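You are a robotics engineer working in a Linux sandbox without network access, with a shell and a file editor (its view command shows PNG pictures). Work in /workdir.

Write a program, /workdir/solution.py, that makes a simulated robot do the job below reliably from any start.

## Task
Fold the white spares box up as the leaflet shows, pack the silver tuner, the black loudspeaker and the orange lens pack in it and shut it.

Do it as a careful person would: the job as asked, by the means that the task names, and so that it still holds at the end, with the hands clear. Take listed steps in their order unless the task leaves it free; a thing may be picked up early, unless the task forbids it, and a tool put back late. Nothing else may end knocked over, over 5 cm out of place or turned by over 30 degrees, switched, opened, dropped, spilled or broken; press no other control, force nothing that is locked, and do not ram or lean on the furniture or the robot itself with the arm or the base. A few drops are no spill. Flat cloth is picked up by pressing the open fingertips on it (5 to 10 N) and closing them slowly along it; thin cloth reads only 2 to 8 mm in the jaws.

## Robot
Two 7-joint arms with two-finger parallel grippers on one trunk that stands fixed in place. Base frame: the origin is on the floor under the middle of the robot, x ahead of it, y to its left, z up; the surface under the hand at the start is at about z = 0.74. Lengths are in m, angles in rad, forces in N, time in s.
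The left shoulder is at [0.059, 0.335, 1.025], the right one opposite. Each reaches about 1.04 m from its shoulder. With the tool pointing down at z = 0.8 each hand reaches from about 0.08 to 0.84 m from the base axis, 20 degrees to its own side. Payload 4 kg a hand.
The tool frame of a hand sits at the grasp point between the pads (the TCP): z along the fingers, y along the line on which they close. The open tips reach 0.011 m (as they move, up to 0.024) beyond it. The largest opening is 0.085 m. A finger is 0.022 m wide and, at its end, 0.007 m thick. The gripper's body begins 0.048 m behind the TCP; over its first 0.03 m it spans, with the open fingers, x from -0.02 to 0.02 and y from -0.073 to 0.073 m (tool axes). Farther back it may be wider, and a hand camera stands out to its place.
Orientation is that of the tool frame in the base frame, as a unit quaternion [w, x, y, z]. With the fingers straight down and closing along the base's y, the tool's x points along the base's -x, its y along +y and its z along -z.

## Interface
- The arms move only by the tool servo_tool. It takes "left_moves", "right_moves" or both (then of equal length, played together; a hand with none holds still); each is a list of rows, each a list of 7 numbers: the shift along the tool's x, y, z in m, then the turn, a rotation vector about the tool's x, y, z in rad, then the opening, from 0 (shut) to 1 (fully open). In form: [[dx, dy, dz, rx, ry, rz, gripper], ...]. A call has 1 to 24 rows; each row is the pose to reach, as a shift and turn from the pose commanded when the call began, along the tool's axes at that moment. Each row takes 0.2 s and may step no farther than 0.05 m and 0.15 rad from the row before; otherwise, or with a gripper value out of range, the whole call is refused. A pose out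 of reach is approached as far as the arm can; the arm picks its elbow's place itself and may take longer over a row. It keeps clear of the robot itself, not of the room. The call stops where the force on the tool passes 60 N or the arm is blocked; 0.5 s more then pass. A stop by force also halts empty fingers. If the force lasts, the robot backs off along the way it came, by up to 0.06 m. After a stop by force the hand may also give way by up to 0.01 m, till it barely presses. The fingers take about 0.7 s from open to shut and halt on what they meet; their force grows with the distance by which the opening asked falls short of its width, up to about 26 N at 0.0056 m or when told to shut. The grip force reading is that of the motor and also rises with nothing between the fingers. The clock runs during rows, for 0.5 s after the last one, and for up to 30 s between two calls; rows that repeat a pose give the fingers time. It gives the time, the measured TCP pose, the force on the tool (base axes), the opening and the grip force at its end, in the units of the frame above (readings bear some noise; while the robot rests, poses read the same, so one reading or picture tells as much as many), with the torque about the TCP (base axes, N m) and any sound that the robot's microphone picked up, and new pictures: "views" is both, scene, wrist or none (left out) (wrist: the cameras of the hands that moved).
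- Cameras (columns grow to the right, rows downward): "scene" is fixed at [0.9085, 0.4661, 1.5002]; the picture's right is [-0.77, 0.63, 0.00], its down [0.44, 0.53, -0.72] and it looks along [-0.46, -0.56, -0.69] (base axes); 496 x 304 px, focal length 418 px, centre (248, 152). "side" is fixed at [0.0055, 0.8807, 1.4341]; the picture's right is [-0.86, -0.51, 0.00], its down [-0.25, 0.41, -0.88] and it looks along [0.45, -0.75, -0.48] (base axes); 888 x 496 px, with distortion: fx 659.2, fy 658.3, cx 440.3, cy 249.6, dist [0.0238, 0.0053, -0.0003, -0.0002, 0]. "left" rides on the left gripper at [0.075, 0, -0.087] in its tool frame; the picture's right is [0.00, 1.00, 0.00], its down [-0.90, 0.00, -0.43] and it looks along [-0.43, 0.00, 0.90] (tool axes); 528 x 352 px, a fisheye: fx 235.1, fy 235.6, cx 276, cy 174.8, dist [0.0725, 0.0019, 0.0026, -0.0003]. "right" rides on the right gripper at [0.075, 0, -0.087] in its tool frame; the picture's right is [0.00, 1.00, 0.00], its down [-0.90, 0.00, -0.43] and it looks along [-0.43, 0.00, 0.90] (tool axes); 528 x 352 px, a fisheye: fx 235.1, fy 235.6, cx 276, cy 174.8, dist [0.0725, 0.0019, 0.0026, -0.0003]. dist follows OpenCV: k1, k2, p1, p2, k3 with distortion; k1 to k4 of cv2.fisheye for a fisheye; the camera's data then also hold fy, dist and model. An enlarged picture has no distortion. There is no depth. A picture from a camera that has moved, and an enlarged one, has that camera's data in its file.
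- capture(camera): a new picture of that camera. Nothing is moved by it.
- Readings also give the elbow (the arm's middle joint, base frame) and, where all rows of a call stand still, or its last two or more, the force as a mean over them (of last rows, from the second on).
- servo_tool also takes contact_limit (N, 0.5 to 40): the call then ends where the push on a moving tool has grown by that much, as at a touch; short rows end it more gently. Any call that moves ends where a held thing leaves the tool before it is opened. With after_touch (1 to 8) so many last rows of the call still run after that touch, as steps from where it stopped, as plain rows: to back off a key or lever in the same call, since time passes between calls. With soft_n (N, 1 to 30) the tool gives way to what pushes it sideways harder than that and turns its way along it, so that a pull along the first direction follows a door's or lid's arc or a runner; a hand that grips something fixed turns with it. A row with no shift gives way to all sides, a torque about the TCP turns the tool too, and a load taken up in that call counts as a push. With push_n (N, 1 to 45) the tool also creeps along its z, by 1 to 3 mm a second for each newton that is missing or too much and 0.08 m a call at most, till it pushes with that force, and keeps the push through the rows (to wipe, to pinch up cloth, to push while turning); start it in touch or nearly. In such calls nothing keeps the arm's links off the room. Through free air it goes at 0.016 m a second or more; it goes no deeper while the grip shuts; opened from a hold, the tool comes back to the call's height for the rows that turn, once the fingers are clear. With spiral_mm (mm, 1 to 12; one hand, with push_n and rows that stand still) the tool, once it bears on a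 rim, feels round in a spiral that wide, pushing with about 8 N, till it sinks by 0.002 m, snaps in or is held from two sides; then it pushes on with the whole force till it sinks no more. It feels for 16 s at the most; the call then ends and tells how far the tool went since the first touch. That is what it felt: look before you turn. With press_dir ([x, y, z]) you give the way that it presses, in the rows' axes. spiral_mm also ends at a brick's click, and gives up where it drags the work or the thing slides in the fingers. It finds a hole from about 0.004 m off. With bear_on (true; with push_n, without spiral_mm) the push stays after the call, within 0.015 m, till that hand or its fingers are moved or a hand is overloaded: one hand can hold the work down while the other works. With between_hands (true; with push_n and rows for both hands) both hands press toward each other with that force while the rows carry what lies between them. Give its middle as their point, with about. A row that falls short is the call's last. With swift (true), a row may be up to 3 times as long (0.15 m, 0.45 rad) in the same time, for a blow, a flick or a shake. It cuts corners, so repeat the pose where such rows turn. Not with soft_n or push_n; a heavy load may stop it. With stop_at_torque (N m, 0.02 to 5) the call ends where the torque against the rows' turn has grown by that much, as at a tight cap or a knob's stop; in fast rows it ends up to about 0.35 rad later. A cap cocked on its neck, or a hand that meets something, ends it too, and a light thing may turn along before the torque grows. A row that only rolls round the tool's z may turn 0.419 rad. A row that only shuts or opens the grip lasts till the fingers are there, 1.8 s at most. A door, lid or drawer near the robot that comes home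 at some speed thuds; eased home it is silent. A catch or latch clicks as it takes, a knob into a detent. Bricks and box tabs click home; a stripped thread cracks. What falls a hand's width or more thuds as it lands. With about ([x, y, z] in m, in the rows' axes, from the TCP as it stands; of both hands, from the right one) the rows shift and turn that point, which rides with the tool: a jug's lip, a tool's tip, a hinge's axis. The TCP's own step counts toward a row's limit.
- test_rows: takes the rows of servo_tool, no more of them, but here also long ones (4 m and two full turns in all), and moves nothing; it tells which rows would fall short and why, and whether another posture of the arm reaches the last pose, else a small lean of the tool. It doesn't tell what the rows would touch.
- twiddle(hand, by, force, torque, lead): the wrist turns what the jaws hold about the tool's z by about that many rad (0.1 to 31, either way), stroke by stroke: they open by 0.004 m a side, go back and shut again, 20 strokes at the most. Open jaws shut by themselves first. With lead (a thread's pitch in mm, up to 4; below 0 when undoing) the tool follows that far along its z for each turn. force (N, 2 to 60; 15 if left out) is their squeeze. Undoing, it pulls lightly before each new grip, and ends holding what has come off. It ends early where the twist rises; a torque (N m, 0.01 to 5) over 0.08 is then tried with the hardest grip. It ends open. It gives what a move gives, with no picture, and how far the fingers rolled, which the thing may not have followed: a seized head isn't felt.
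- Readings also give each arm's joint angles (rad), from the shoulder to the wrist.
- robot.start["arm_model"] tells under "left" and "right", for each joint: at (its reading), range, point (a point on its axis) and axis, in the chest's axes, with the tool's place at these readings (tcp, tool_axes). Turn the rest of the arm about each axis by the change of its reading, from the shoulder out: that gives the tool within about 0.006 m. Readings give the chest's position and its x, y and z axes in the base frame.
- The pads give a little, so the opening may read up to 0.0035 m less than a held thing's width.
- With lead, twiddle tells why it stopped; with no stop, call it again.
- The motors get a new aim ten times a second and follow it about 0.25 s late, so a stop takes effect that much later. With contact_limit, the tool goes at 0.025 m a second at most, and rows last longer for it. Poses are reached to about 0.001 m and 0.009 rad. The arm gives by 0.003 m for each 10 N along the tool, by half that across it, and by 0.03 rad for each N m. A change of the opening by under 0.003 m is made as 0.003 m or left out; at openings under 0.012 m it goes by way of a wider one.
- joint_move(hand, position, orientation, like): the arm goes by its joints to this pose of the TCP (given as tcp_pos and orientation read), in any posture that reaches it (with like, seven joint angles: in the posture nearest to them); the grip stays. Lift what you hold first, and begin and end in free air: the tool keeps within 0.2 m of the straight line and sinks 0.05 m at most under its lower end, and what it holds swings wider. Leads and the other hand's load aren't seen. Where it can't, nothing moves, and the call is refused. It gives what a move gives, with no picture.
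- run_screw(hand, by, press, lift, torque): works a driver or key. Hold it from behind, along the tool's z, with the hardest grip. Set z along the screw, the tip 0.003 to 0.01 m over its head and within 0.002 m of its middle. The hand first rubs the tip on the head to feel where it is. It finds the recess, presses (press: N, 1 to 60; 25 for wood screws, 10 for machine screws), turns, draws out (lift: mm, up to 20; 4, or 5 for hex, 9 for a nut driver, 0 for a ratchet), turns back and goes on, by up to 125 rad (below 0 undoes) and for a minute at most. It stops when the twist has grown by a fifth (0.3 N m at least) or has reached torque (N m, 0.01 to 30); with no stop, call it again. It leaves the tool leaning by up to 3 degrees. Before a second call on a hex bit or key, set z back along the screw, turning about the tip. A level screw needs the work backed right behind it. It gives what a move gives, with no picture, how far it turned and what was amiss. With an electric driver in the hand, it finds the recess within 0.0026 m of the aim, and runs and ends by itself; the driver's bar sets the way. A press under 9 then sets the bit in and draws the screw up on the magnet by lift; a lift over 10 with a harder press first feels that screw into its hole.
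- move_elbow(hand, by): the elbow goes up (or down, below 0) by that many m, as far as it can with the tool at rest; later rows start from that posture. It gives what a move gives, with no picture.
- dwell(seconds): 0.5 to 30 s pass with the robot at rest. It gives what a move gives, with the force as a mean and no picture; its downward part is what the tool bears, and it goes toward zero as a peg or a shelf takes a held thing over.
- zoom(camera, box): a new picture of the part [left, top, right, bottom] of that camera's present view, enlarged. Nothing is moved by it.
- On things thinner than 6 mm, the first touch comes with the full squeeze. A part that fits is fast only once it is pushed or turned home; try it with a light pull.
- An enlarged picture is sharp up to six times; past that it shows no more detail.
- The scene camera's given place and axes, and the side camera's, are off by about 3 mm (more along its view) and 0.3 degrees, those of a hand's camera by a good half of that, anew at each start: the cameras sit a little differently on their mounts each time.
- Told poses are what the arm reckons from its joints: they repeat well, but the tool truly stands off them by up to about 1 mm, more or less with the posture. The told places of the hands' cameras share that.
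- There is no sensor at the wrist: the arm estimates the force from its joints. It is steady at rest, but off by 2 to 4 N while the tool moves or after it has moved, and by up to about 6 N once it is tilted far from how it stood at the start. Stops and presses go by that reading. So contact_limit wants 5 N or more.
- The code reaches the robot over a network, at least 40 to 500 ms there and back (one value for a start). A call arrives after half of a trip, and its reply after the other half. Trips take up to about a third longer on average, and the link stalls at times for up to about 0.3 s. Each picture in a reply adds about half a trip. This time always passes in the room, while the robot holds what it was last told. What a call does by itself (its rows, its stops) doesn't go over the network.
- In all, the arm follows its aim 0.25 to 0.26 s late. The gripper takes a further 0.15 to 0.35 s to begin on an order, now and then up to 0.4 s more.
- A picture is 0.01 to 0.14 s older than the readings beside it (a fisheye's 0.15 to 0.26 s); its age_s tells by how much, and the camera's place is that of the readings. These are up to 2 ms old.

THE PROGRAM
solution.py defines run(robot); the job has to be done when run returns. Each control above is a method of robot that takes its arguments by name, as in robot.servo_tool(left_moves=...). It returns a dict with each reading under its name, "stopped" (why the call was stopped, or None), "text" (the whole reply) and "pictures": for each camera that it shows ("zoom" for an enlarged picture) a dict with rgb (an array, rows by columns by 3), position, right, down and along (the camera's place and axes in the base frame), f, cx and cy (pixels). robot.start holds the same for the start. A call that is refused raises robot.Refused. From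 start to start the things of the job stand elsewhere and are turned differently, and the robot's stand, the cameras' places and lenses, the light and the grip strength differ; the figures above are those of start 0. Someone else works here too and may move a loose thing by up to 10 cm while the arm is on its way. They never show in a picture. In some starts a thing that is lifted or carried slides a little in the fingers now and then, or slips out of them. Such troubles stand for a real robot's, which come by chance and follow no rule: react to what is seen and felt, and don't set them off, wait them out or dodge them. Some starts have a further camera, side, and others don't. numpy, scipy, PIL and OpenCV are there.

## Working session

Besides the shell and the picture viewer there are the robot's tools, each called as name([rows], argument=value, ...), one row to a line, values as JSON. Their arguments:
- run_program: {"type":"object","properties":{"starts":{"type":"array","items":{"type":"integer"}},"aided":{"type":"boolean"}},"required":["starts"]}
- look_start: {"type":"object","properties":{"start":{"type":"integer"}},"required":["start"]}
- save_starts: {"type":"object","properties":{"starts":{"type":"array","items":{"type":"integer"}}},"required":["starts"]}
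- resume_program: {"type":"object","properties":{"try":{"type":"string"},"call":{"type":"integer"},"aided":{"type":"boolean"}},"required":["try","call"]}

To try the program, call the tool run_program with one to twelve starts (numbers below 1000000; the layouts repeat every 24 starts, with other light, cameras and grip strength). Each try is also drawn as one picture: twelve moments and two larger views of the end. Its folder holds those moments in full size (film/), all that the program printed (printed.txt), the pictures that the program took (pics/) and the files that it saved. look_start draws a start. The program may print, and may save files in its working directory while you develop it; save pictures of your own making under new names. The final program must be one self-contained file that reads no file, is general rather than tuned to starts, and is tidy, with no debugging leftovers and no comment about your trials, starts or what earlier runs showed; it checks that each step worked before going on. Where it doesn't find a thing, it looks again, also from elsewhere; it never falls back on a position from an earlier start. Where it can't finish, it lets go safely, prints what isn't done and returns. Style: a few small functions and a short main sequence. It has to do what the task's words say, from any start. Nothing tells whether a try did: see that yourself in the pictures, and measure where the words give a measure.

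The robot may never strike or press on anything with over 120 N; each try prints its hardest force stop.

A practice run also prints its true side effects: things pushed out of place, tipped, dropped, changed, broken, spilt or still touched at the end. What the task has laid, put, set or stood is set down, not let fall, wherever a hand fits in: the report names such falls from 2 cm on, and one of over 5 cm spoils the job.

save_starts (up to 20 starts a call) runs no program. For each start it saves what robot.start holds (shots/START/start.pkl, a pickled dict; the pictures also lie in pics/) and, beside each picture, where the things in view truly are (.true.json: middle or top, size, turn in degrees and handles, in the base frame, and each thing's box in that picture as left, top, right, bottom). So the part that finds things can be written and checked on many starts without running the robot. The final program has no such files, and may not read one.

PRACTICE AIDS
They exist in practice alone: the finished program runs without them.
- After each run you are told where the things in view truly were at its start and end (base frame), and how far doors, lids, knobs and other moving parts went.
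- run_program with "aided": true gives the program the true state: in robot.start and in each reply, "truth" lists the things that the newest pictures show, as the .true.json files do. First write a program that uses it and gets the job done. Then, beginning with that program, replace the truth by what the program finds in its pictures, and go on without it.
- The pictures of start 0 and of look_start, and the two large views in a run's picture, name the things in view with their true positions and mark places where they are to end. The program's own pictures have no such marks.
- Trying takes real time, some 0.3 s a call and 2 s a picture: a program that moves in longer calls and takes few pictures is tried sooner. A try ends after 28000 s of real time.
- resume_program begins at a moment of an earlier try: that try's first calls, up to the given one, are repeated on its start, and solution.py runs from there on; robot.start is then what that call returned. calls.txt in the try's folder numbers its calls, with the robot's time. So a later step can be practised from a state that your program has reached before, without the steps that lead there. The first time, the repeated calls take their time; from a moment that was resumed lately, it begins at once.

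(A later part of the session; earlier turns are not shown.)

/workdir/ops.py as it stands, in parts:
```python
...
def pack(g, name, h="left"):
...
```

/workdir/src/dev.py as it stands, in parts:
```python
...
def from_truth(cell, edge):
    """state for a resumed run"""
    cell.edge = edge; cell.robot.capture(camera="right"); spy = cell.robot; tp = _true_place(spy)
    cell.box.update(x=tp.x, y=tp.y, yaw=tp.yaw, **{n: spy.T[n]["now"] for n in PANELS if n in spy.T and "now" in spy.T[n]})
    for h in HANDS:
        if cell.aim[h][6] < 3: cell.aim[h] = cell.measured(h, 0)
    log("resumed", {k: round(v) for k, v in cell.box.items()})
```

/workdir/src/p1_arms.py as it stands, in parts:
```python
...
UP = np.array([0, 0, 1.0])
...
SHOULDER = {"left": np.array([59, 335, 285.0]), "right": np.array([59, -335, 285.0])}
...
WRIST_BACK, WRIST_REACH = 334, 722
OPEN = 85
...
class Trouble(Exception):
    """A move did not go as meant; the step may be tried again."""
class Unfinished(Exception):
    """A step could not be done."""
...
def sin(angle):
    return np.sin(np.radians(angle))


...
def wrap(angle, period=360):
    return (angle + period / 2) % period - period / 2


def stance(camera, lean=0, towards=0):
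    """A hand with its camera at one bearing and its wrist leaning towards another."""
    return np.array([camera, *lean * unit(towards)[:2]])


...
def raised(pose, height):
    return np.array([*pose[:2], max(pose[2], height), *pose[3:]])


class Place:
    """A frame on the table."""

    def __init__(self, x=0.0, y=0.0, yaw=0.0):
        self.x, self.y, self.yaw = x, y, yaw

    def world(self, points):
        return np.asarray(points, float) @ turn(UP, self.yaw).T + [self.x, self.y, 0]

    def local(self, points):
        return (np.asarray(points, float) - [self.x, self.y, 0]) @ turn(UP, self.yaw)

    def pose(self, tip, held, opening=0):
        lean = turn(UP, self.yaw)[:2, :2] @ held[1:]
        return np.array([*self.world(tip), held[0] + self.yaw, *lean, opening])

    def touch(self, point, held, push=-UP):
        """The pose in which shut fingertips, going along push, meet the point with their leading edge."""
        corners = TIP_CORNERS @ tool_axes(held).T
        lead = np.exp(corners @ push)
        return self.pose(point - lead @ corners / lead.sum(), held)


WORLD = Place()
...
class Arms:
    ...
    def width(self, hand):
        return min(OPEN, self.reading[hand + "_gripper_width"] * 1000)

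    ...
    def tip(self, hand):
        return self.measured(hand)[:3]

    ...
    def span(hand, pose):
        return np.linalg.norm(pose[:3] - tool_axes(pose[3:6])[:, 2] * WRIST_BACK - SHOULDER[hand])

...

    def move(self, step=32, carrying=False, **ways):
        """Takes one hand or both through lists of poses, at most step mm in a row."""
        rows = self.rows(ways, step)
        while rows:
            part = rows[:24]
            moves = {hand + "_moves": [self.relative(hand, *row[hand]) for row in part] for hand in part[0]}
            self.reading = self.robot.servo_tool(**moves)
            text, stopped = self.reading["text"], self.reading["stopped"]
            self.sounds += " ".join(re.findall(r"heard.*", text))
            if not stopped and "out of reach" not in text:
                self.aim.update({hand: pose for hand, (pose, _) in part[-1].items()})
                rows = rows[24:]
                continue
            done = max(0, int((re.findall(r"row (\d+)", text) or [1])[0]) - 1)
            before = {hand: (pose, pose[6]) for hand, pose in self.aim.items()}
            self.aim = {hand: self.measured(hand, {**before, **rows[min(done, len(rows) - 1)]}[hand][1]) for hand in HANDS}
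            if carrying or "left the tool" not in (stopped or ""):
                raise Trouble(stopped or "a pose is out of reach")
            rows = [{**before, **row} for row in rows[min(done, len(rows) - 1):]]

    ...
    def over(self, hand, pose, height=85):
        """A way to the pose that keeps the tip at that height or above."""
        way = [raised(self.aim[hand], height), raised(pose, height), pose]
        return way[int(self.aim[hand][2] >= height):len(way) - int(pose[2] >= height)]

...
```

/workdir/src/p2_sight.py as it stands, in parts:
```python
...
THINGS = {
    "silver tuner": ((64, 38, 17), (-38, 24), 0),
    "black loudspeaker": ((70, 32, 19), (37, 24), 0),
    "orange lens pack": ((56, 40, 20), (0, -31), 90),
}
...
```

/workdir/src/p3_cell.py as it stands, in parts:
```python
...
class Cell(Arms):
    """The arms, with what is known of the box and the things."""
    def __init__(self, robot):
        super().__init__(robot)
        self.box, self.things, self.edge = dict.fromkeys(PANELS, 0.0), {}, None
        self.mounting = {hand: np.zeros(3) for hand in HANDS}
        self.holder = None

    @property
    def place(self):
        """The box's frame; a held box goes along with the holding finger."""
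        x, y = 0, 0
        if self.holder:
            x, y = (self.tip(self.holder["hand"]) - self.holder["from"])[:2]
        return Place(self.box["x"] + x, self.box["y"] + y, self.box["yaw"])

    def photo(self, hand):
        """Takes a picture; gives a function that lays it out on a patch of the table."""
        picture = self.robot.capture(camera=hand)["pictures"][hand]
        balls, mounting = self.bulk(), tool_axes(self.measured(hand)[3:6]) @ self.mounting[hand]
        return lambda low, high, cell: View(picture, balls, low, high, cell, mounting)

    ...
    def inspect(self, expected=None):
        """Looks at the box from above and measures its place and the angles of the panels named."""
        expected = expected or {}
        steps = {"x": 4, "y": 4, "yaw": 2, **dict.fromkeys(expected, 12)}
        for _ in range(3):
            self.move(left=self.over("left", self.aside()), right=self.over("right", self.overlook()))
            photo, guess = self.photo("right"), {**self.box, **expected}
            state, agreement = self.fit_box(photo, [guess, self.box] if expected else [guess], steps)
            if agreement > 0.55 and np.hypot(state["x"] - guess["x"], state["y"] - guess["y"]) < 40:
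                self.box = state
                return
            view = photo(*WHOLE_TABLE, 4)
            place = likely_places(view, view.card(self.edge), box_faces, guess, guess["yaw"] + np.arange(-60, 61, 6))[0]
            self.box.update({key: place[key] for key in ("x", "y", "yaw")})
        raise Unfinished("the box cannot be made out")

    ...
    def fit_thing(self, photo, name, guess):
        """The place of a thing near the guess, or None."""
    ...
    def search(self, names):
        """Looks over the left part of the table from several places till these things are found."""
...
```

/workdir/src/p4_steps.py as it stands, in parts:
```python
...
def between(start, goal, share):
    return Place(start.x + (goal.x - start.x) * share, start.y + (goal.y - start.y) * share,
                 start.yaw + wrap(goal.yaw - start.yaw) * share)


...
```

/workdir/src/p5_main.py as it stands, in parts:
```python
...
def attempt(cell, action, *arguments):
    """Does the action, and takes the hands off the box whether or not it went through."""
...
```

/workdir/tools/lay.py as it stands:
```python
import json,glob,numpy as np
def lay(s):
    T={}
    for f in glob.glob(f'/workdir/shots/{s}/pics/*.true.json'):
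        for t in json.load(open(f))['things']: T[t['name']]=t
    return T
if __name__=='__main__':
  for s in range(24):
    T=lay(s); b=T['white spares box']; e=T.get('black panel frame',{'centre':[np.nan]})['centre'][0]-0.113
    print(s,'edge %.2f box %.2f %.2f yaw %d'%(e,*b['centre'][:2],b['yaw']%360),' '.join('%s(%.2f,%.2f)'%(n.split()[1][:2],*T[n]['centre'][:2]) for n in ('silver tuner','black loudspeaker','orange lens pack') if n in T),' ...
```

```bash
cd /workdir; cat src/p4_steps.py src/p5_main.py src/e.py src/dev.py; cat tools/build.sh tools/lg.sh tools/l2.sh
```

```text
# ---------------------------------------------------------------- moving the box

def between(start, goal, share):
    return Place(start.x + (goal.x - start.x) * share, start.y + (goal.y - start.y) * share,
                 start.yaw + wrap(goal.yaw - start.yaw) * share)


def slide_blank(cell, goal):
    """Slides the flat blank over the table, with a corner of each open fingertip resting in one of its slots."""
    def pose(share, height):
        return np.array([*between(cell.place, goal, share).touch([0, -76.3, height], stance(-90, 40, 90))[:6], OPEN])

    cell.move(right=cell.over("right", pose(0, 60)))
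    cell.confirm("right")
    cell.move(right=[pose(0, 6)])
    cell.seek("right", pose(0, 6))
    cell.move(step=15, right=[pose(0, -9)] * 2)
    cell.move(step=15, right=[pose(share, -9) for share in (0.25, 0.5, 0.75, 1, 1)])
    cell.move(right=[shifted(cell.aim["right"], (pose(1, 0)[:3] - cell.tip("right")) * [1, 1, 0])])
    cell.box.update(x=goal.x, y=goal.y, yaw=goal.yaw)


def slide_tray(cell, goal):
    """Slides the tray over the table by its front wall."""
    def pose(share, opening, height=25):
        return between(cell.place, goal, share).pose([0, -78.5, height], stance(0), opening)

    cell.move(left=cell.over("left", pose(0, 35, 75)))
    cell.confirm("right")
    cell.move(left=[pose(0, 35), pose(0, 0), pose(0, 0), pose(0, 0)])
    try:
        cell.move(step=20, carrying=True, left=[pose(share, 0) for share in (0.5, 1, 1)])
    finally:
        cell.move(left=[np.array([*cell.aim["left"][:6], 35])] * 3)
    cell.box.update(x=goal.x, y=goal.y, yaw=goal.yaw)


def work_place(cell, room):
    """Where the box stands square to the robot, with that much room from its middle to the things."""
    x = cell.edge + (160 if cell.edge < 420 else 100)
    near = [thing["y"] for thing in cell.things.values() if abs(thing["x"] - x) < 200]
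    return Place(x, min([y - room for y in near] + [130 - room]), 180)


# ---------------------------------------------------------------- folding

def fold(cell, name, to, stay=0):
    """The right hand folds a flat panel up and on past the angle at which it is to stand, while the left holds."""
    _, crease, bearing, outline = PANELS[name]
    out = unit(bearing)
    length = max(np.subtract(outline, crease) @ out[:2])
    middle = np.array([crease[0], crease[1] or {"side": 10, "wing": 210}[name.split()[1]], 0.0])
    upright = stance(-270 if name == "flap" else -180)
    leaning = stance(upright[0], 20 * (name != "flap"), 90)

    def at(radius, height, held=upright):
        return cell.place.touch(middle + out * radius + UP * height, held, -out - UP)

    def arc(angle, radius, held=upright):
        return at(radius * cos(angle) + HALF_CARD * sin(angle), radius * sin(angle) + HALF_CARD * (1 - cos(angle)), held)

    cell.move(right=cell.over("right", at(length + 15, 5)))
    if cell.box[name] < 15:
        middle += out * crack(cell, at, length, turn(UP, cell.box["yaw"]) @ out)
    radius = length - 10
    cell.move(step=12, right=[at(length + 5, 2), at(length - 5, 3), at(length - 9, 9), at(length - 16, 16)]
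              + [arc(angle, radius) for angle in (50, 70)]
              + [arc(angle, radius, leaning) for angle in np.linspace(90, to, 6)])
    cell.seek("right", arc(to, radius, leaning))
    if stay:
        cell.wait(stay)
    cell.move(right=[arc(angle, radius, leaning) for angle in np.linspace(to, 85, 4)[1:]] + [at(10, 70, leaning)])


def crack(cell, at, length, out):
    """Presses on the edge of a flat panel and lifts it by friction, so that a finger then fits under it.

    Gives how much farther out than expected the edge was met.
    """
    for force in (18, 21, 24):
        cell.move(right=[at(length + 15, 5), at(length + 15, -1), at(length + 6, -1)])
        pose = at(length - 12, -1)
        for _ in range(5):
            cell.move(step=8, right=[pose])
            offset = (cell.tip("right") - at(length, 0)[:3]) @ out
            lacking, height = force - cell.force("right") @ out, cell.tip("right")[2]
            if offset < -10 or lacking < 1.5 and height < 0.6:
                break
            pose = shifted(pose, -out * np.clip(0.8 * lacking, 0, 8) - UP * max(0, height + 0.3))
        radius = length - cell.give("right") @ out
        cell.move(step=12, right=[at(offset + radius * cos(angle), radius * sin(angle)) for angle in (15, 35, 55)])
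        lifted = np.linalg.norm(cell.give("right")) > 2.5
        cell.move(step=20, right=[at(offset + length * 0.7 + 8, length * 0.7 + 5), at(offset + length + 8, 8)])
        if offset < -10:
            break
        if lifted:
            return offset
    raise Trouble("an edge could not be lifted")


def sweep_ear(cell, hand, name, held, to=166):
    """Shut fingertips sweep an ear round its upright crease."""
    x, y = SIGN[name.split()[0]], 1 if "back" in name else -1
    finger = np.vstack([TIP_CORNERS, TIP_CORNERS * [0.64, 2.1, 1] - UP * 15]) @ tool_axes(held).T
    way = []
    for angle in [-75, -40, *np.linspace(0, to, 10)]:
        along, push = np.array([-x * sin(angle), y * cos(angle), 0]), np.array([-x * cos(angle), -y * sin(angle), 0])
        lead = np.exp(finger @ push / 2)
        point = np.array([x * 89, y * 78.3, 0]) + along * 42 - push * HALF_CARD - lead @ finger / lead.sum()
        way.append(cell.place.pose([*point[:2], 9 - finger[:4, 2].min()], held))
    cell.move(**{hand: cell.over(hand, way[0])})
    cell.move(step=20, **{hand: way[1:] + way[-1:]})
    cell.move(**{hand: way[-2:-6:-1] + [raised(way[-5], 80)]})


def hold(cell, hand, spot, held):
    cell.move(**{hand: cell.over(hand, cell.place.touch([*spot, 75], held))})
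    cell.confirm("right")
    cell.press(hand, spot, held)


def hold_base(cell, hand):
    hold(cell, hand, *(((0, -20), stance(0, 35, -90)) if hand == "left" else ((0, 40), stance(-270, 15, 90))))


def raise_sides(cell, names):
    hold_base(cell, "left")
    for name in names:
        fold(cell, name, 163)


def turn_back_ears(cell, names):
    hold_base(cell, "left")
    for name in names:
        sweep_ear(cell, "right", name, stance(-180, 8, 90))


def turn_front_ears(cell, names):
    hold_base(cell, "right")
    for name in names:
        sweep_ear(cell, "left", name, stance(0, 8, -90))


def astride(cell, y, z, lean, opening, inset=0):
    """The left hand, leaning to the front, with the tip of its inner pad at (y, z) in the middle of the front."""
    across = np.array([0, cos(lean), sin(lean)])
    return cell.place.pose([0, y, z] - across * (opening / 2 + inset), stance(180, lean, -90), opening)


def raise_front(cell):
    """The left hand lifts the free edge by friction, then gets under it and raises the front wall."""
    def edge(y, z):
        return cell.place.touch([0, y, z], stance(270), unit(90) - UP)

    if cell.box["front wall"] < 25:
        cell.move(left=cell.over("left", edge(-194, 15)))
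        cell.move(step=8, left=[edge(-192, 6), edge(-190, -1.5), edge(-173.5, -2), edge(-173.5, -2)])
        cell.move(step=6, left=[edge(*point) for point in ((-172.5, 14), (-168, 26), (-160, 36), (-153, 39))])
        cell.move(left=[edge(-175, 25), edge(-195, 25), astride(cell, -192, 25, 35, 0, 5), astride(cell, -192, 10, 35, 0, 5)])
    else:
        cell.move(left=cell.over("left", astride(cell, -160, 10, 35, 0, 5)))
    cell.move(step=10, left=[astride(cell, y, z, 35, opening, 5) for y, z, opening in (
        (-160, 10, 0), (-152, 24, 0), (-141, 46, 0), (-118, 64, 30), (-94, 72, 52), (-68, 76, 52), (-50, 74, 52))])


def roll_front(cell, _):
    """The left hand rolls the inner wall over the ears and holds it there while the right one presses its tabs home."""
    def on_fold(height):
        return cell.place.touch([62, -77, height], stance(-270, 35, 0))

    hold_base(cell, "right")
    raise_front(cell)
    for y, z, lean in ((-48, 60, 35), (-48, 48, 33), (-51, 37, 25), (-57, 28, 14), (-54, 19, 6), (-50, 11, 2), (-49, 4, 0),
                       (-54, 6, 0), (-60, 8, -2), (-64, 10, -3), (-68, 12, -4), (-73, 11, -5)):
        opening = (y + 83.2 + max(lean / 20, -0.6 * lean)) / cos(lean)
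        cell.move(step=5, left=[astride(cell, y, z, lean, opening)] * 2)
    try:
        cell.move(left=[astride(cell, -77, 9, -5, 8)] * 3)
        cell.release()
        cell.move(right=[raised(cell.aim["right"], 80), cell.place.pose([62, 30, 80], stance(-270, 35, 0)), on_fold(75), on_fold(58)])
        for depth in (45, 38, 31, 24, 17):
            cell.move(step=4, right=[on_fold(depth)] * 2)
            if cell.force("right")[2] > 34:
                break
    finally:
        cell.move(left=[cell.place.pose([0, -78, 12], stance(180), OPEN)] * 5)
        cell.move(right=[raised(cell.measured("right"), 80), cell.place.pose([62, 60, 90], stance(-270, 25, 0))])


# ---------------------------------------------------------------- the lid

def behind(cell, point, normal, lean):
    """The right hand's shut fingertips, leaning to the right, against a face of the lid or the back wall."""
    return cell.place.touch(point, stance(-180, lean, 90), normal)


def raise_back(cell, _, tilt=45):
    """The left hand tips the tray by its front wall, and the right one folds the back wall up from below."""
    pivot = np.array([0, -83.0, 0])

    def pinch(angle, opening=0, height=20):
        return cell.place.pose(pivot + turn(unit(0), angle) @ [0, 4.5, height], stance(0, angle, -90), opening)

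    def wall(angle, lean, gap=0):
        point = on_panel("back wall", [0, 109.5, -HALF_CARD - gap], {"back wall": angle})
        return behind(cell, pivot + turn(unit(0), tilt) @ (point - pivot), turn(unit(0), angle + tilt) @ UP, lean)

    cell.move(left=cell.over("left", pinch(0, 35, 75)))
    cell.confirm("right")
    cell.move(left=[pinch(0, 35), pinch(0), pinch(0), pinch(0)], right=[cell.place.pose([0, 350, 110], stance(-180, 15, 90))])
    try:
        if cell.width("left") < 5:
            raise Trouble("the front wall was missed")
        cell.move(carrying=True, left=[pinch(angle) for angle in np.linspace(0, tilt, 9)[1:]])
        cell.move(carrying=True, right=[cell.place.pose([0, 220, 120], stance(-180, 55, 90)), wall(0, 72, 22)])
        way = [wall(angle, 72 - 0.65 * angle) for angle in (0, 15, 30, 45, 60, 75, 93)]
        cell.move(step=12, carrying=True, right=way + way[-1:])
        cell.move(right=way[-2:2:-1] + [wall(45, 40, 60)])
    finally:
        cell.move(right=[cell.place.pose([0, 350, 200], stance(-180, 20, 90))])
        cell.move(left=[pinch(angle) for angle in np.linspace(tilt, 0, 9)] + [pinch(0), pinch(0, 30), pinch(0, 30), pinch(0, 30)])


def fold_lid_panels(cell, names):
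    """The left hand pins the lid to the table, and the right one folds its wings and its flap."""
    held = stance(0, 35, -90)

    def on_lid(angle):
        return cell.place.touch([0, 81.5 + 113.5 * cos(angle), 113.5 * sin(angle) + 3], held)

    cell.confirm("right")
    cell.move(left=cell.over("left", on_lid(cell.box["back wall"] + 25), 120), right=[cell.place.pose([0, 340, 200], stance(-180, 10, 90))])
    cell.move(step=15, left=[on_lid(angle) for angle in np.linspace(cell.box["back wall"], 1, 4)])
    cell.press("left", (0, 195), held)
    try:
        for name in names:
            fold(cell, name, *((102, 0) if name == "flap" else (171, 4)))
    finally:
        cell.release()
        cell.move(right=[raised(cell.measured("right"), 90), cell.place.pose([0, 350, 150], stance(-180, 10, 90))])
        cell.move(step=15, left=[on_lid(angle) for angle in (0, 10, 20, 30, 45, 60)])


def shut(cell, _):
    """The right hand swings the lid over; the left one backs the tray, tucks the flap in and presses the lid down."""
    def lid(wall, angle, along, lean, gap=0):
        point = on_panel("lid", [0, 130.5 + along, -HALF_CARD - gap], {"back wall": wall, "lid": angle})
        return behind(cell, point, turn(unit(0), wall + angle) @ UP, lean)

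    def front(y, z, lean=12):
        held = stance(270, lean, -90)
        return cell.place.pose([0, y, z] + tool_axes(held)[:, 0] * 11, held)

    cell.move(left=cell.over("left", front(-105, 70, 25)))
    cell.confirm("right")
    cell.move(left=[front(-100, 25, 25)], right=cell.over("right", cell.place.pose([0, 335, 45], stance(-180, 25, 90)), 150))
    cell.move(left=[front(-84, 25, 25)], right=[cell.place.pose([0, 290, 40], stance(-180, 45, 90)), lid(24, 0, 145, 58, 18)])
    cell.move(step=20, right=[lid(35, 0, 145, 58), lid(45, 0, 140, 60), lid(55, 0, 130, 62), lid(60, 0, 80, 62), lid(65, 0, 45, 58)])
    cell.move(step=10, right=[lid(78, 0, 40, 52), lid(89, 0, 40, 45), lid(89, 15, 40, 45), lid(89, 30, 42, 40),
                              lid(89, 45, 45, 30), lid(89, 58, 45, 30), lid(89, 72, 45, 30)])
    cell.seek("right", lid(90, 72, 45, 30), 15)
    cell.move(left=[front(-125, 25, 25), front(-125, 56)])
    cell.move(step=8, left=[front(-67, 56)] * 2)
    cell.move(step=4, right=[lid(89, 85, 45, 30)] * 2)
    cell.move(left=[front(-95, 58), front(-95, 105), front(-50, 100), front(-50, 70)])
    cell.move(step=8, left=[front(-50, 51.5)] * 2)


# ---------------------------------------------------------------- the job

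def attempt(cell, action, *arguments):
    """Does the action, and takes the hands off the box whether or not it went through."""
    try:
        action(cell, *arguments)
    except Trouble as trouble:
        print(f"{action.__name__}: {trouble}")
    cell.let_go()


def ensure(cell, action, goals):
    """Repeats the action till the panels stand as they should. goals: {panel: (least angle, usual angle)}."""
    pending = list(goals)
    for _ in range(3):
        attempt(cell, action, pending)
        cell.inspect({name: goals[name][1] for name in goals})
        pending = [name for name in goals if cell.box[name] < goals[name][0]]
        if not pending:
            return
    raise Unfinished("the box's " + " and ".join(pending) + " would not fold")


def square_up(cell, slide, room):
    for _ in range(4):
        goal = work_place(cell, room)
        if np.hypot(goal.x - cell.box["x"], goal.y - cell.box["y"]) < 12 and abs(wrap(cell.box["yaw"] - 180)) < 3:
            return
        attempt(cell, slide, goal)
        cell.inspect()
    raise Unfinished("the box would not slide to where both hands reach it")


def run(robot):
    cell = Cell(robot); from_truth(cell, 400); cell.mounting["right"] = np.array([0.45, -0.32, 1.6])
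    attempt(cell, fold_lid_panels, ["near wing", "far wing", "flap"])
    cell.inspect({"back wall": 24, "near wing": 98, "far wing": 98, "flap": 50})
# ---- dev overlay
import sys as _sys, time as _time
_LOG = open("log.txt", "w")
def log(*a, both=False):
    print(*a, file=_LOG); _LOG.flush()
    if both: print(*a)
class Spy:
    def __init__(s, robot):
        s._r = robot; s.start = robot.start; s.Refused = robot.Refused; s.n = 0; s.T = {}; s.fresh = set(); s.note(robot.start); s.time = robot.start.get("time", 0)
    def note(s, r):
        s.fresh = set(); s.time = r.get("time", getattr(s, "time", 0))
        for t in r.get("truth") or []:
            n = t["name"].replace("white spares box", "").strip() or "box"
            n = n.replace("right ", "near ").replace("left ", "far ").replace("lid wing", "wing").replace("lid flap", "flap")
            s.T[n] = t; s.fresh.add(n)
    def __getattr__(s, name):
        def f(**k):
            r = getattr(s._r, name)(**k); s.n += 1; s.note(r)
            if name == "servo_tool":
                for l in r["text"].split("\n"):
                    if l.strip() and not l.startswith(("stops so", "time", "left_", "right_", "chest", "left joints", "right joints")): log("   >", l[:200])
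            return r
        return f
def _short(n): return "".join(w[0] for w in n.split()).upper()
def _true_place(spy):
    A, B = [], []
    for n, p in {"box": (0, 0), "near side": (86.5, 0), "far side": (-86.5, 0), "front wall": (0, -81.5), "back wall": (0, 81.5)}.items():
        if n in spy.fresh and (n == "box" or "pivot" in spy.T[n]):
            A.append(p); B.append(np.array(spy.T[n].get("pivot", spy.T[n]["centre"])[:2]) * 1000)
    if len(A) < 3: return None
    A, B = np.array(A, float), np.array(B); a, b = A - A.mean(0), B - B.mean(0)
    yaw = np.degrees(np.arctan2((a[:, 0] * b[:, 1] - a[:, 1] * b[:, 0]).sum(), (a * b).sum()))
    return Place(*(B.mean(0) - turn(UP, yaw)[:2, :2] @ A.mean(0)), yaw % 360)
_said = {}
def show(cell, tag):
    spy = cell.robot; out = f"[{spy.n}] {spy.time:.0f}s {tag}: "
    pl = cell.place if "x" in cell.box else WORLD
    for h in HANDS:
        out += f"{h[0].upper()}{np.round(pl.local(cell.tip(h))).astype(int).tolist()}F{np.round(cell.force(h) @ turn(UP, pl.yaw)).astype(int).tolist()}w{cell.width(h):.0f}" + (f"g{cell.reading[h + '_grip_force']:.0f} " if cell.width(h) > 2 and cell.reading[h + '_grip_force'] > 3 else " ")
    if "box" in spy.fresh:
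        b = spy.T["box"]; out += f"box{np.round(pl.local(np.array(b['centre']) * 1000 - TABLE)).astype(int).tolist()}y{wrap(b['yaw'] - pl.yaw):.0f}t{b['tilt']} "
    for n, t in spy.T.items():
        if "now" in t and n in spy.fresh and abs(t["now"] - _said.get(n, 0)) > 1.5:
            _said[n] = t["now"]; out += f"{_short(n)}={t['now']:.0f} "
    log(out.replace(", ", ","))
def _wrap(cls, name, after):
    old = getattr(cls, name)
    def f(self, *a, **k):
        fr = _sys._getframe(1); tag = f"{fr.f_code.co_name}:{fr.f_lineno}"
        try: r = old(self, *a, **k)
        except Exception as e:
            show(self, tag + " EXC " + str(e)[:60]); raise
        after(self, tag, r, *a, **k); return r
    setattr(cls, name, f)
_wrap(Arms, "move", lambda c, tag, r, *a, **k: show(c, tag))
_wrap(Arms, "wait", lambda c, tag, r, *a, **k: show(c, tag))
_k = [0]
def _after_fit(c, tag, r, photo, guesses, steps):
    s, q = r; spy = c.robot; tp = _true_place(spy)
    out = f"[{spy.n}] FIT {tag} q{q:.2f} at {s['x']:.1f},{s['y']:.1f},{s['yaw']:.1f} "
    if tp: out += f"err {s['x'] - tp.x:.1f},{s['y'] - tp.y:.1f},{wrap(s['yaw'] - tp.yaw):.1f} "
    if "z" in steps: out += f"z{s['z']:.1f} "
    for n in steps:
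        if n in PANELS: out += f"{_short(n)} {s[n]:.0f}" + (f"({spy.T[n]['now']:.0f}) " if n in spy.fresh else " ")
    log(out)
    eye = photo(*WHOLE_TABLE, 8).eye; G = np.vstack([on_ground(eye, f) for f in box_faces(s)])
    v = photo(G.min(0) - 45, G.max(0) + 45, 1.0); m = v.outline(box_faces(s)); rim = m > cv2.erode(m, np.ones((3, 3)))
    a = np.uint8(np.clip(v.rgb[..., ::-1], 0, 255)); b = np.uint8(127 + 127 * v.card(c.edge))[..., None].repeat(3, 2); a[rim] = b[rim] = (0, 0, 255)
    cv2.imwrite(f"fit{spy.n:03d}.png", np.hstack([i.transpose(1, 0, 2)[::-1, ::-1] for i in (a, b)]))
_wrap(Cell, "fit_box", _after_fit)
def _after_thing(c, tag, s, photo, name, guess):
    t = c.robot.T.get(name); out = f"[{c.robot.n}] THING {name} guess {guess['x']:.0f},{guess['y']:.0f} "
    if s: out += f"at {s['x']:.0f},{s['y']:.0f},{s['yaw']:.0f} "
    if t: out += f"err {s['x'] - t['centre'][0] * 1000:.1f},{s['y'] - t['centre'][1] * 1000:.1f},{wrap(s['yaw'] - t['yaw'], 180):.0f}" if s else f"true {t['centre']}"
    log(out)
_wrap(Cell, "fit_thing", _after_thing)
_init = Cell.__init__
def _new_init(self, robot): _init(self, Spy(robot))
Cell.__init__ = _new_init
def from_truth(cell, edge):
    """state for a resumed run"""
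    cell.edge = edge; cell.robot.capture(camera="right"); spy = cell.robot; tp = _true_place(spy)
    cell.box.update(x=tp.x, y=tp.y, yaw=tp.yaw, **{n: spy.T[n]["now"] for n in PANELS if n in spy.T and "now" in spy.T[n]})
    for h in HANDS:
        if cell.aim[h][6] < 3: cell.aim[h] = cell.measured(h, 0)
    log("resumed", {k: round(v) for k, v in cell.box.items()})
#!/bin/bash
# build.sh [dev|e]
cd /workdir; F="src/p1_arms.py src/p2_sight.py src/p3_cell.py src/p4_steps.py src/p5_main.py"
case "$1" in dev) F="$F src/dev.py";; e) F="$F src/dev.py src/e.py";; esac
cat $F > solution.py; python3 -c "import ast;ast.parse(open('solution.py').read())" && python3 -m pyflakes solution.py 2>/dev/null | head; wc -l solution.py
#!/bin/bash
# lg.sh [run-prefix] : newest run's log
d=$(ls -d /workdir/runs/$1* | tail -1); cat $d/log.txt | cut -c1-${2:-170}
#!/bin/bash
sh /workdir/tools/lg.sh "$1" | grep -E "=|FIT|THING|>|heard|EXC|${2:-xxxx}" | sed -E 's/ R\[[^ ]*,[45]\]F\[[-0-9]*,[-0-9]*,[23][0-9]\].*t0//; s/ L\[[^ ]*,[45]\]F\[[-0-9]*,[-0-9]*,[234][0-9]\]w0//'
```

```bash
cd /workdir; ls runs | tail -5; ls runs/085*; python3 tools/lay.py; sh tools/lg.sh 066 | tail -60
```

```text
081_start1
082_start1
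083_start1
084_start1
085_start1
calls.txt
film
film.png
fit002.png
fit041.png
fit043.png
log.txt
pics
printed.txt
solution.py
0 edge 0.40 box 0.56 -0.21 yaw 181 tu(0.51,0.18) lo(0.69,0.08) le(0.53,0.07) frame y 0.36
1 edge 0.40 box 0.62 -0.09 yaw 133 tu(0.62,0.16) lo(0.71,0.17) le(0.50,0.09) frame y 0.41
2 edge nan box 0.51 -0.28 yaw 188 tu(0.44,-0.00) lo(0.52,0.12) le(0.62,-0.03) frame y nan
3 edge nan box 0.56 -0.21 yaw 176 tu(0.44,0.09) lo(0.72,0.01) le(0.53,0.05) frame y nan
4 edge 0.35 box 0.53 -0.11 yaw 152 tu(0.68,0.22) lo(0.48,0.15) le(0.57,0.15) frame y 0.41
5 edge 0.35 box 0.54 -0.27 yaw 147 tu(0.55,0.08) lo(0.69,-0.05) le(0.67,0.05) frame y 0.32
6 edge 0.30 box 0.53 -0.06 yaw 168 tu(0.39,0.23) lo(0.35,0.07) le(0.58,0.19) frame y 0.41
7 edge nan box 0.50 -0.18 yaw 142 tu(0.47,0.06) lo(0.56,0.12) le(0.68,0.07) frame y nan
8 edge 0.35 box 0.50 -0.18 yaw 207 tu(0.50,0.12) lo(0.40,0.14) le(0.69,0.03) frame y 0.36
9 edge 0.40 box 0.58 -0.06 yaw 198 tu(0.57,0.24) lo(0.79,0.24) le(0.71,0.13) frame y 0.41
10 edge 0.40 box 0.63 -0.09 yaw 190 tu(0.49,0.16) lo(0.46,0.23) le(0.73,0.12) frame y 0.47
11 edge 0.40 box 0.60 -0.20 yaw 153 tu(0.46,0.09) lo(0.53,0.17) le(0.80,0.07) frame y 0.36
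12 edge nan box 0.49 -0.12 yaw 174 tu(0.49,0.13) lo(0.39,0.19) le(0.58,0.20) frame y nan
13 edge 0.35 box 0.57 -0.14 yaw 162 tu(0.46,0.19) lo(0.59,0.14) le(0.70,0.18) frame y 0.41
14 edge 0.45 box 0.60 -0.16 yaw 182 tu(0.69,0.13) lo(0.60,0.23) le(0.85,0.10) frame y 0.41
15 edge 0.35 box 0.48 -0.18 yaw 181 tu(0.73,-0.02) lo(0.44,0.07) le(0.63,0.02) frame y 0.27
16 edge 0.45 box 0.59 -0.10 yaw 156 tu(0.73,0.11) lo(0.59,0.15) le(0.87,0.02) frame y 0.32
17 edge 0.45 box 0.60 -0.18 yaw 218 tu(0.77,-0.06) lo(0.66,0.11) le(0.86,0.11) frame y 0.36
18 edge 0.40 box 0.56 -0.05 yaw 168 tu(0.52,0.27) lo(0.68,0.18) le(0.46,0.18) frame y 0.47
19 edge 0.50 box 0.64 -0.21 yaw 194 tu(0.73,0.06) lo(0.81,0.14) le(0.63,0.02) frame y 0.36
20 edge nan box 0.56 -0.07 yaw 211 tu(0.47,0.21) lo(0.59,0.26) le(0.70,0.10) frame y nan
21 edge nan box 0.55 -0.11 yaw 194 tu(0.45,0.19) lo(0.66,0.11) le(0.59,0.28) frame y nan
22 edge 0.45 box 0.64 -0.14 yaw 182 tu(0.53,0.23) lo(0.67,0.17) le(0.76,0.20) frame y 0.41
23 edge 0.45 box 0.68 -0.29 yaw 171 tu(0.56,0.00) lo(0.76,0.00) le(0.54,0.08) frame y 0.27cat: /workdir/runs/066_start0/log.txt: No such file or directory
```

View /workdir/start0/pics/000_scene.png

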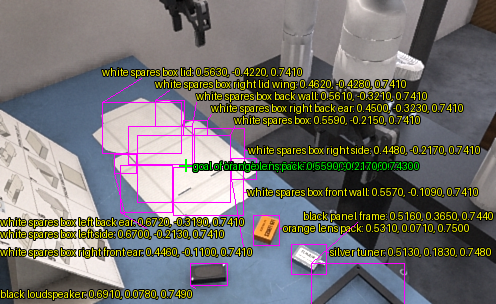

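```bash
cd /workdir; grep -n "def pack" -A32 ops_066.py; cat runs/066_start0/printed.txt | tail -50 | cut -c1-220; cat runs/085_start1/log.txt | tail -8
```

```text
304:def pack(g, name, h="left"):
305-    xy, az, width, height = SLOTS[name]
306-    g.call("capture", camera="side")
307-    t = g.T[name]; p = (np.array(t["centre"]) - g.c) @ g.B * 1000
308-    yaw = (t["yaw"] - np.degrees(np.arctan2(g.B[1, 0], g.B[0, 0])) - 10) % 180 + 10
309-    to = min((az, az + 180), key=lambda a: abs(a - yaw))
310-    w = width / 85; shut = (width - 8) / 85
311-    def G(xy, z, yaw, grip):
312-        q, R, _ = g.at([xy[0], xy[1], z], tool(yaw), w)
313-        return q, R, grip
314-    g.move(**{h: transit(g, h, G(p, 50, yaw, w + 0.3), 90) + [G(p, 4, yaw, w + 0.3)]}); g.show("down")
315-    g.move(**{h: [G(p, 4, yaw, shut)] * 3}); g.show(f"grip {g.r[h + '_gripper_width']} {g.r[h + '_grip_force']}")
316-    g.move(**{h: transit(g, h, G(xy, 40, to, shut), 70) + [G(xy, 7.5, to, shut)]}); g.show("in")
317-    g.move(**{h: [G(xy, 7.5, to, w + 0.1)] * 3 + [G(xy, 80, to, w + 0.1)]}); g.show("out")
318-    print(name, np.round((np.array(g.T[name]["centre"]) - g.c) @ g.B * 1000))
319-
320-def on_wing(g, h, a, L, th, s=105, w=26, lean=12, out=0, up=0):
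321-    sx = 1 if h == "left" else -1
322-    pt = lid_pt(0, a, L, sx * (82 + out + w * np.cos(rad(th)) + 1.4 * np.sin(rad(th))), s, w * np.sin(rad(th)) - 1.4 * np.cos(rad(th)))
323-    return put(g, pt + UP * up, tool(90 - 90 * sx, lean, 90 - 90 * sx), 0, [-11, 0, 0])
324-
325-def squeeze(g):
326-    def go(tag, *ws, **k):
327-        g.move(**{h: [on_wing(g, h, *w[:3], **(w[3] if len(w) > 3 else {})) for w in ws] for h in HANDS}, **k); g.show(tag)
328-    for h in ("right", "left"): g.move(**{h: transit(g, h, on_wing(g, h, 23, 0, 90, out=45), 150)}); g.show("ready")
329-    go("sq", (23, 0, 96), (23, 0, 96), step=0.015)
330-    for a, L in ((45, 0), (70, 0), (86, 6), (90, 18), (90, 32), (90, 45), (90, 55), (90, 62)):
331-        go(f"{a} {L}", (a, L, 96), (a, L, 96), step=0.015)
332-    g.call("capture", camera="scene")
333-    go("open", (90, 62, 96, dict(out=12)), (90, 62, 96, dict(out=12)), step=0.006)
334-    g.call("dwell", seconds=3); g.show("rest", "lid", "back wall", "lid flap")
335-    go("up", (90, 62, 96, dict(out=30, up=80)))
336-    g.call("capture", camera="scene")
[5] 326s under: L[0.5, -94.0, 21.4] F[0, 1, 0] R[0.5, 270.3, 56.9] F[-2, 1, -3] box[0, -1, 1] y-178 t0 WT=87 IW=92 FW=89 RFE=90 LF=50 LS=90 RS=90 LBE=89 RLW=102 LLW=92 
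[7] 329s 65: L[0.3, -94.1, 21.6] F[0, 0, -1] R[0.1, 127.1, 80.6] F[-1, 0, -1] box[0, -1, 2] y-178 t0 RBE=88 BW=61 L=3 
[9] 331s 90: L[0.4, -95.4, 21.2] F[0, -2, 0] R[-0.8, 71.0, 84.5] F[-1, 5, 2] box[0, -3, 2] y-178 t0 RBE=90 BW=90 L=15 
[11] 333s th45: L[0.1, -95.5, 21.2] F[-1, -2, 0] R[0.2, 60.3, 81.0] F[-4, 5, 0] box[0, -3, 2] y-178 t1 LF=50 BW=90 L=33 
[13] 334s th58: L[0.1, -95.4, 21.2] F[0, -3, 0] R[-0.3, 49.7, 75.4] F[-1, 4, 0] box[0, -3, 1] y-178 t0 LF=50 BW=90 L=49 
[15] 335s th66: L[0.2, -95.2, 21.1] F[0, -2, 0] R[-0.3, 39.5, 73.2] F[-1, 4, 2] box[0, -3, 1] y-178 t0 LF=50 BW=90 L=60 
[17] 336s th73: L[0.2, -95.2, 21.1] F[0, -2, 0] R[-0.0, 35.8, 69.9] F[-2, 3, 0] box[0, -3, 1] y-178 t0 LF=50 BW=90 L=66 
[19] 338s left up: L[0.9, -136.5, 55.4] F[-1, 2, -1] R[0.3, 34.8, 69.5] F[-1, -1, 1] box[1, -5, 1] y-178 t0 BW=90 L=66 
[21] 339s push: L[0.6, -101.2, 54.6] F[1, 0, -2] R[0.3, 35.4, 69.7] F[0, 1, 2] box[0, -4, 1] y-178 t0 LF=53 BW=90 L=66 
[23] 341s push: L[0.0, -90.1, 54.4] F[0, -1, -1] R[0.2, 37.0, 72.0] F[0, 3, 7] box[0, -4, 1] y-178 t0 LF=73 BW=90 L=63 
[25] 342s push: L[-0.4, -79.5, 54.0] F[1, -3, -1] R[-0.1, 37.6, 73.8] F[0, 4, 10] box[0, -4, 1] y-178 t0 LF=90 BW=90 L=60 
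[27] 343s th77: L[-0.4, -80.1, 53.0] F[0, -3, -1] R[-0.3, 36.9, 73.4] F[2, 6, 15] box[0, -4, 1] y-178 t0 LF=89 BW=90 L=60 
[29] 344s th81: L[-0.4, -81.2, 52.2] F[0, -4, -1] R[-0.6, 36.5, 72.9] F[3, 7, 19] box[-1, -4, 1] y-178 t0 LF=89 BW=90 L=61 
[31] 345s th85: L[0.5, -78.2, 54.3] F[0, -2, -3] R[-1.8, 34.5, 63.9] F[-1, 3, 10] box[-1, -5, 1] y-178 t0 LF=111 BW=90 L=73 
[33] 347s off: L[0.1, -106.3, 103.2] F[1, 0, 0] R[-1.3, 33.3, 62.0] F[-1, 2, 6] box[0, -5, 1] y-178 t0 LF=97 L=76 
[35] 349s on: L[0.6, -60.8, 69.5] F[0, 0, -1] R[0.0, 32.1, 59.7] F[-1, 2, 0] box[-1, -4, 1] y-178 t0 LF=90 BW=87 L=88 
[37] 351s press: L[0.1, -60.6, 47.0] F[0, 0, -1] R[0.1, 32.1, 59.7] F[-1, 2, 0] box[-1, -4, 1] y-178 t0 LF=85 BW=88 L=95 
[40] 356s right off: L[0.2, -60.8, 47.1] F[0, 0, -1] R[0.0, 33.7, 157.2] F[-2, 1, -3] box[-1, -4, 1] y-178 t0 BW=88 L=95 
[42] 357s up: L[-0.0, -61.0, 149.2] F[0, 0, -2] R[0.0, 34.1, 156.7] F[-2, 1, -3] box[-1, -4, 1] y-178 t0 BW=88 L=95 
[44] 378s end: L[-0.0, -60.9, 149.2] F[0, 1, -1] R[0.0, 34.1, 156.8] F[-2, 1, -3] box[-1, -4, 1] y-178 t0 LF=85 BW=88 L=95 
[36] 398s fold:653: L[0,200,4]F[1,0,28]w0 R[1,305,69]F[-1,0,1]w0 box[0,8,35]y0t24 F=53 
[37] 402s fold_lid_panels:821: L[0,200,4]F[2,-1,28]w0 R[1,349,149]F[1,2,0]w0 box[0,8,35]y0t24 
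[38] 405s fold_lid_panels:822: L[0,143,105]F[1,1,-2]w0 R[1,349,149]F[0,2,1]w0 box[0,0,1]y0t0 
[39] 407s let_go:579: L[0,143,105]F[0,1,-3]w0 R[2,348,149]F[0,1,1]w0 box[0,0,1]y0t0 
[40] 411s inspect:487: L[0,-270,151]F[0,-1,-2]w0 R[25,89,219]F[-1,1,0]w0 box[0,0,1]y0t0 FW=89 
[41] FIT inspect:489 q0.55 at 559.9,-88.6,180.0 err -0.2,1.7,0.1 BW 23(24) NW 101(99) FW 98(100) F 52(53) 
[42] 414s inspect:487: L[1,-270,150]F[-1,0,-2]w0 R[25,89,220]F[-1,1,1]w0 box[-14,22,1]y0t0 
[43] FIT inspect:489 q0.58 at 559.2,-89.5,180.5 err -1.0,0.7,0.5 BW 24(24) NW 100(99) FW 98(100) F 56(53) 
```

View /workdir/runs/085_start1/film.png

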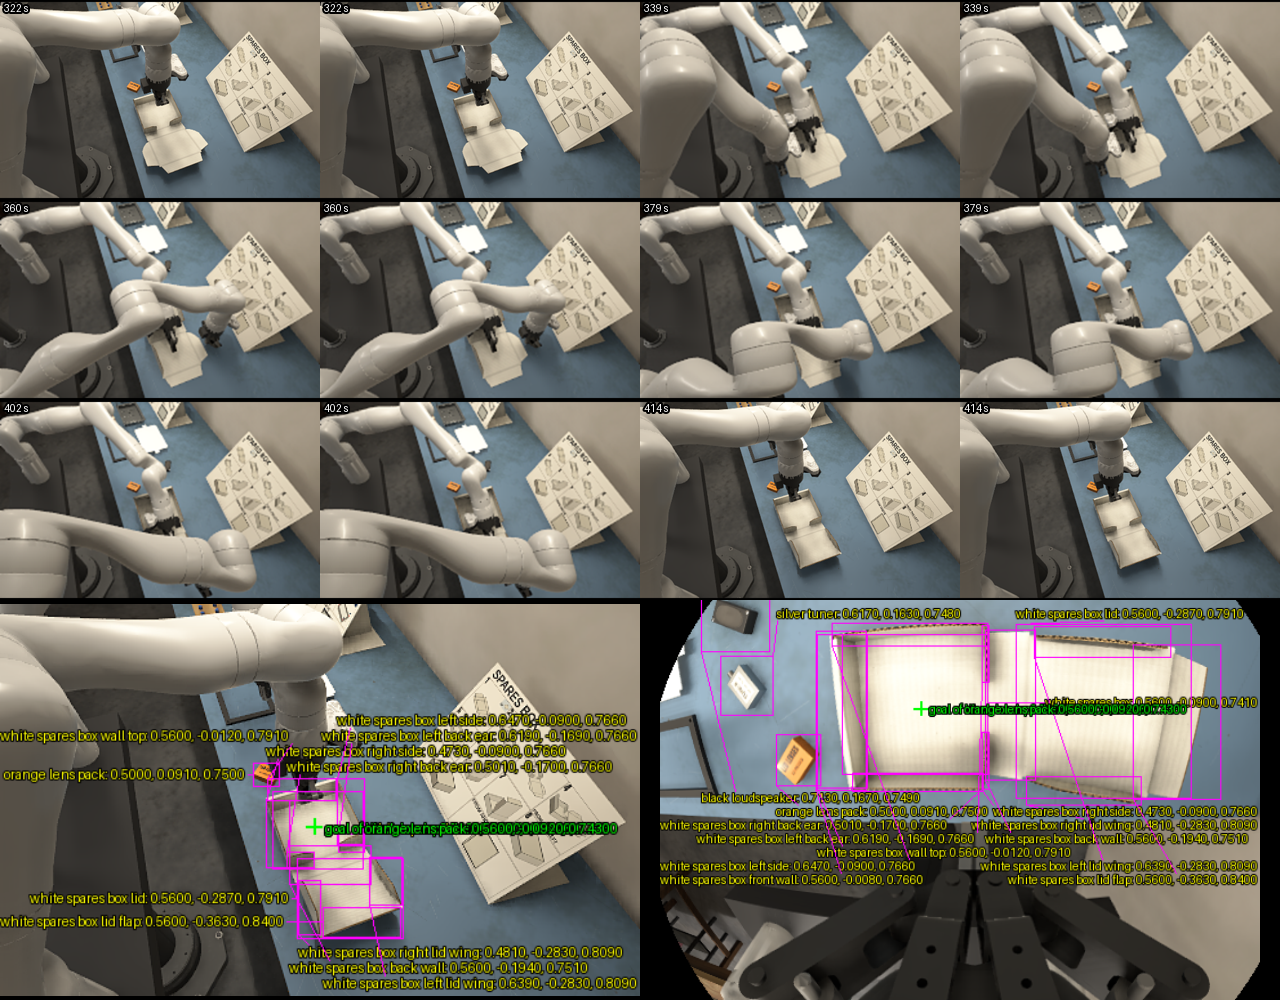

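```bash
cd /workdir; python3 - <<'E'
import re
s=open('src/p1_arms.py').read()
s=s.replace('''    def move(self, step=32, carrying=False, **ways):
        """Takes one hand or both through lists of poses, at most step mm in a row."""
        rows = self.rows(ways, step)
''','''    def move(self, step=32, carrying=False, gently=False, **ways):
        """Takes one hand or both through lists of poses, at most step mm in a row."""
        rows, options = self.rows(ways, step), {"contact_limit": 8} if gently else {}
''')
s=s.replace("self.robot.servo_tool(**moves)","self.robot.servo_tool(**moves, **options)")
s=s.replace('''            if carrying or "left the tool" not in (stopped or ""):
''','''            if gently:
                return
            if carrying or "left the tool" not in (stopped or ""):
''')
s=s.replace('''class Place:''','''def opened(pose, opening):
    return np.array([*pose[:6], min(opening, OPEN)])


class Place:''')
open('src/p1_arms.py','w').write(s)
s=open('src/p4_steps.py').read()
s=s.replace('np.array([*between(cell.place, goal, share).touch([0, -76.3, height], stance(-90, 40, 90))[:6], OPEN])','opened(between(cell.place, goal, share).touch([0, -76.3, height], stance(-90, 40, 90)), OPEN)')
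s=s.replace('np.array([*cell.aim["left"][:6], 35])','opened(cell.aim["left"], 35)')
s=s.replace('''def shut(cell, _):''','''# ---------------------------------------------------------------- packing and shutting

def grip_on(cell, name):
    """The left hand's pose on a thing: upright and across it, or, far off, leaning about the line of the jaws."""
    thing, (length, width, _) = cell.things[name], THINGS[name][0]
    spot = np.array([thing["x"], thing["y"], 4.0])
    pose = WORLD.pose(spot, stance(wrap(thing["yaw"], 180)), width)
    if cell.span("left", pose) < WRIST_REACH:
        return pose
    away = np.degrees(np.arctan2(*(spot - SHOULDER["left"])[1::-1]))
    camera = away + wrap(thing["yaw"] - away, 90)
    for lean in range(5, 55):
        pose = WORLD.pose(spot + UP * 10 * sin(lean), stance(camera, lean, camera + 180),
                          width if abs(wrap(camera - thing["yaw"], 180)) < 45 else length)
        if cell.span("left", raised(pose, 45)) < WRIST_REACH:
            return pose
    raise Unfinished(f"the {name} lies out of reach")


def pick_up(cell, name):
    """Grips the thing after a last look at it; gives the pose of the grip."""
    cell.move(left=cell.over("left", opened(raised(grip_on(cell, name), 75), OPEN)))
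    seen = cell.fit_thing(cell.photo("left"), name, cell.things[name])
    if not seen:
        raise Trouble(f"the {name} is no longer there")
    cell.things[name] = seen
    grip = grip_on(cell, name)
    wide = opened(grip, grip[6] + 28)
    cell.move(left=[raised(wide, 75), raised(wide, 32)])
    cell.move(step=8, gently=True, left=[wide])
    if cell.tip("left")[2] > grip[2] + 5:
        raise Trouble(f"a finger came down on the {name}")
    cell.move(left=[opened(grip, grip[6] - 9)] * 4)
    if abs(cell.width("left") - grip[6] + 1.5) > 4.5:
        cell.move(left=[wide] * 3)
        raise Trouble(f"the {name} is not in the jaws")
    return grip


def carry(cell, name):
    """Puts the thing into the box or, if it lies far off, down in front of the box."""
    _, slot, bearing = THINGS[name]
    grip = pick_up(cell, name)
    fetching = grip[4:6].any()
    if fetching:
        goal, height = np.array([*cell.place.world([0, -155, grip[2] - 1]), *grip[3:]]), 45
    else:
        camera = min(bearing, bearing + 180, key=lambda angle: abs(wrap(angle + cell.box["yaw"] - grip[3] / 90)))
        goal, height = cell.place.pose([*slot, 5], stance(camera), grip[6]), 70
    goal = opened(goal, grip[6] - 9)
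    cell.move(step=25, carrying=True, left=cell.over("left", raised(goal, 32), height))
    cell.move(step=8, gently=True, left=[goal])
    held = cell.width("left") > grip[6] - 6
    cell.move(left=[opened(cell.aim["left"], grip[6] + 9)] * 4)
    if not held:
        raise Trouble(f"the {name} slipped")
    if not fetching:
        cell.packed.add(name)


def shut(cell, _):''')
open('src/p4_steps.py','w').write(s)
s=open('src/p3_cell.py').read()
s=s.replace("self.holder = None\n\n    @property","self.holder, self.packed = None, set()\n\n    @property")
s=s.replace("agreement > 0.55","agreement > 0.45")
open('src/p3_cell.py','w').write(s)
s=open('src/p5_main.py').read()
s+='''def pack(cell):
    """Packs the things, the nearest first."""
    for _ in range(10):
        loose = [name for name in THINGS if name not in cell.packed]
        if not loose:
            return
        cell.move(right=[cell.place.pose([0, 330, 200], stance(-180, 10, 90))])
        cell.search(loose)
        found = [name for name in loose if name in cell.things]
        if not found:
            break
        attempt(cell, carry, min(found, key=lambda name: cell.span("left", WORLD.pose([cell.things[name]["x"], cell.things[name]["y"], 0], stance(0)))))
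    raise Unfinished("not packed: " + ", ".join(loose))


'''
open('src/p5_main.py','w').write(s)
E
cat > src/e.py <<'E'
def run(robot):
    cell = Cell(robot); from_truth(cell, 400); cell.mounting["right"] = np.array([0.45, -0.32, 1.6])
    pack(cell)
    cell.inspect({"back wall": 24, "near wing": 98, "far wing": 98, "flap": 50})
E
sh tools/build.sh e
```

```text
1053 solution.py
```

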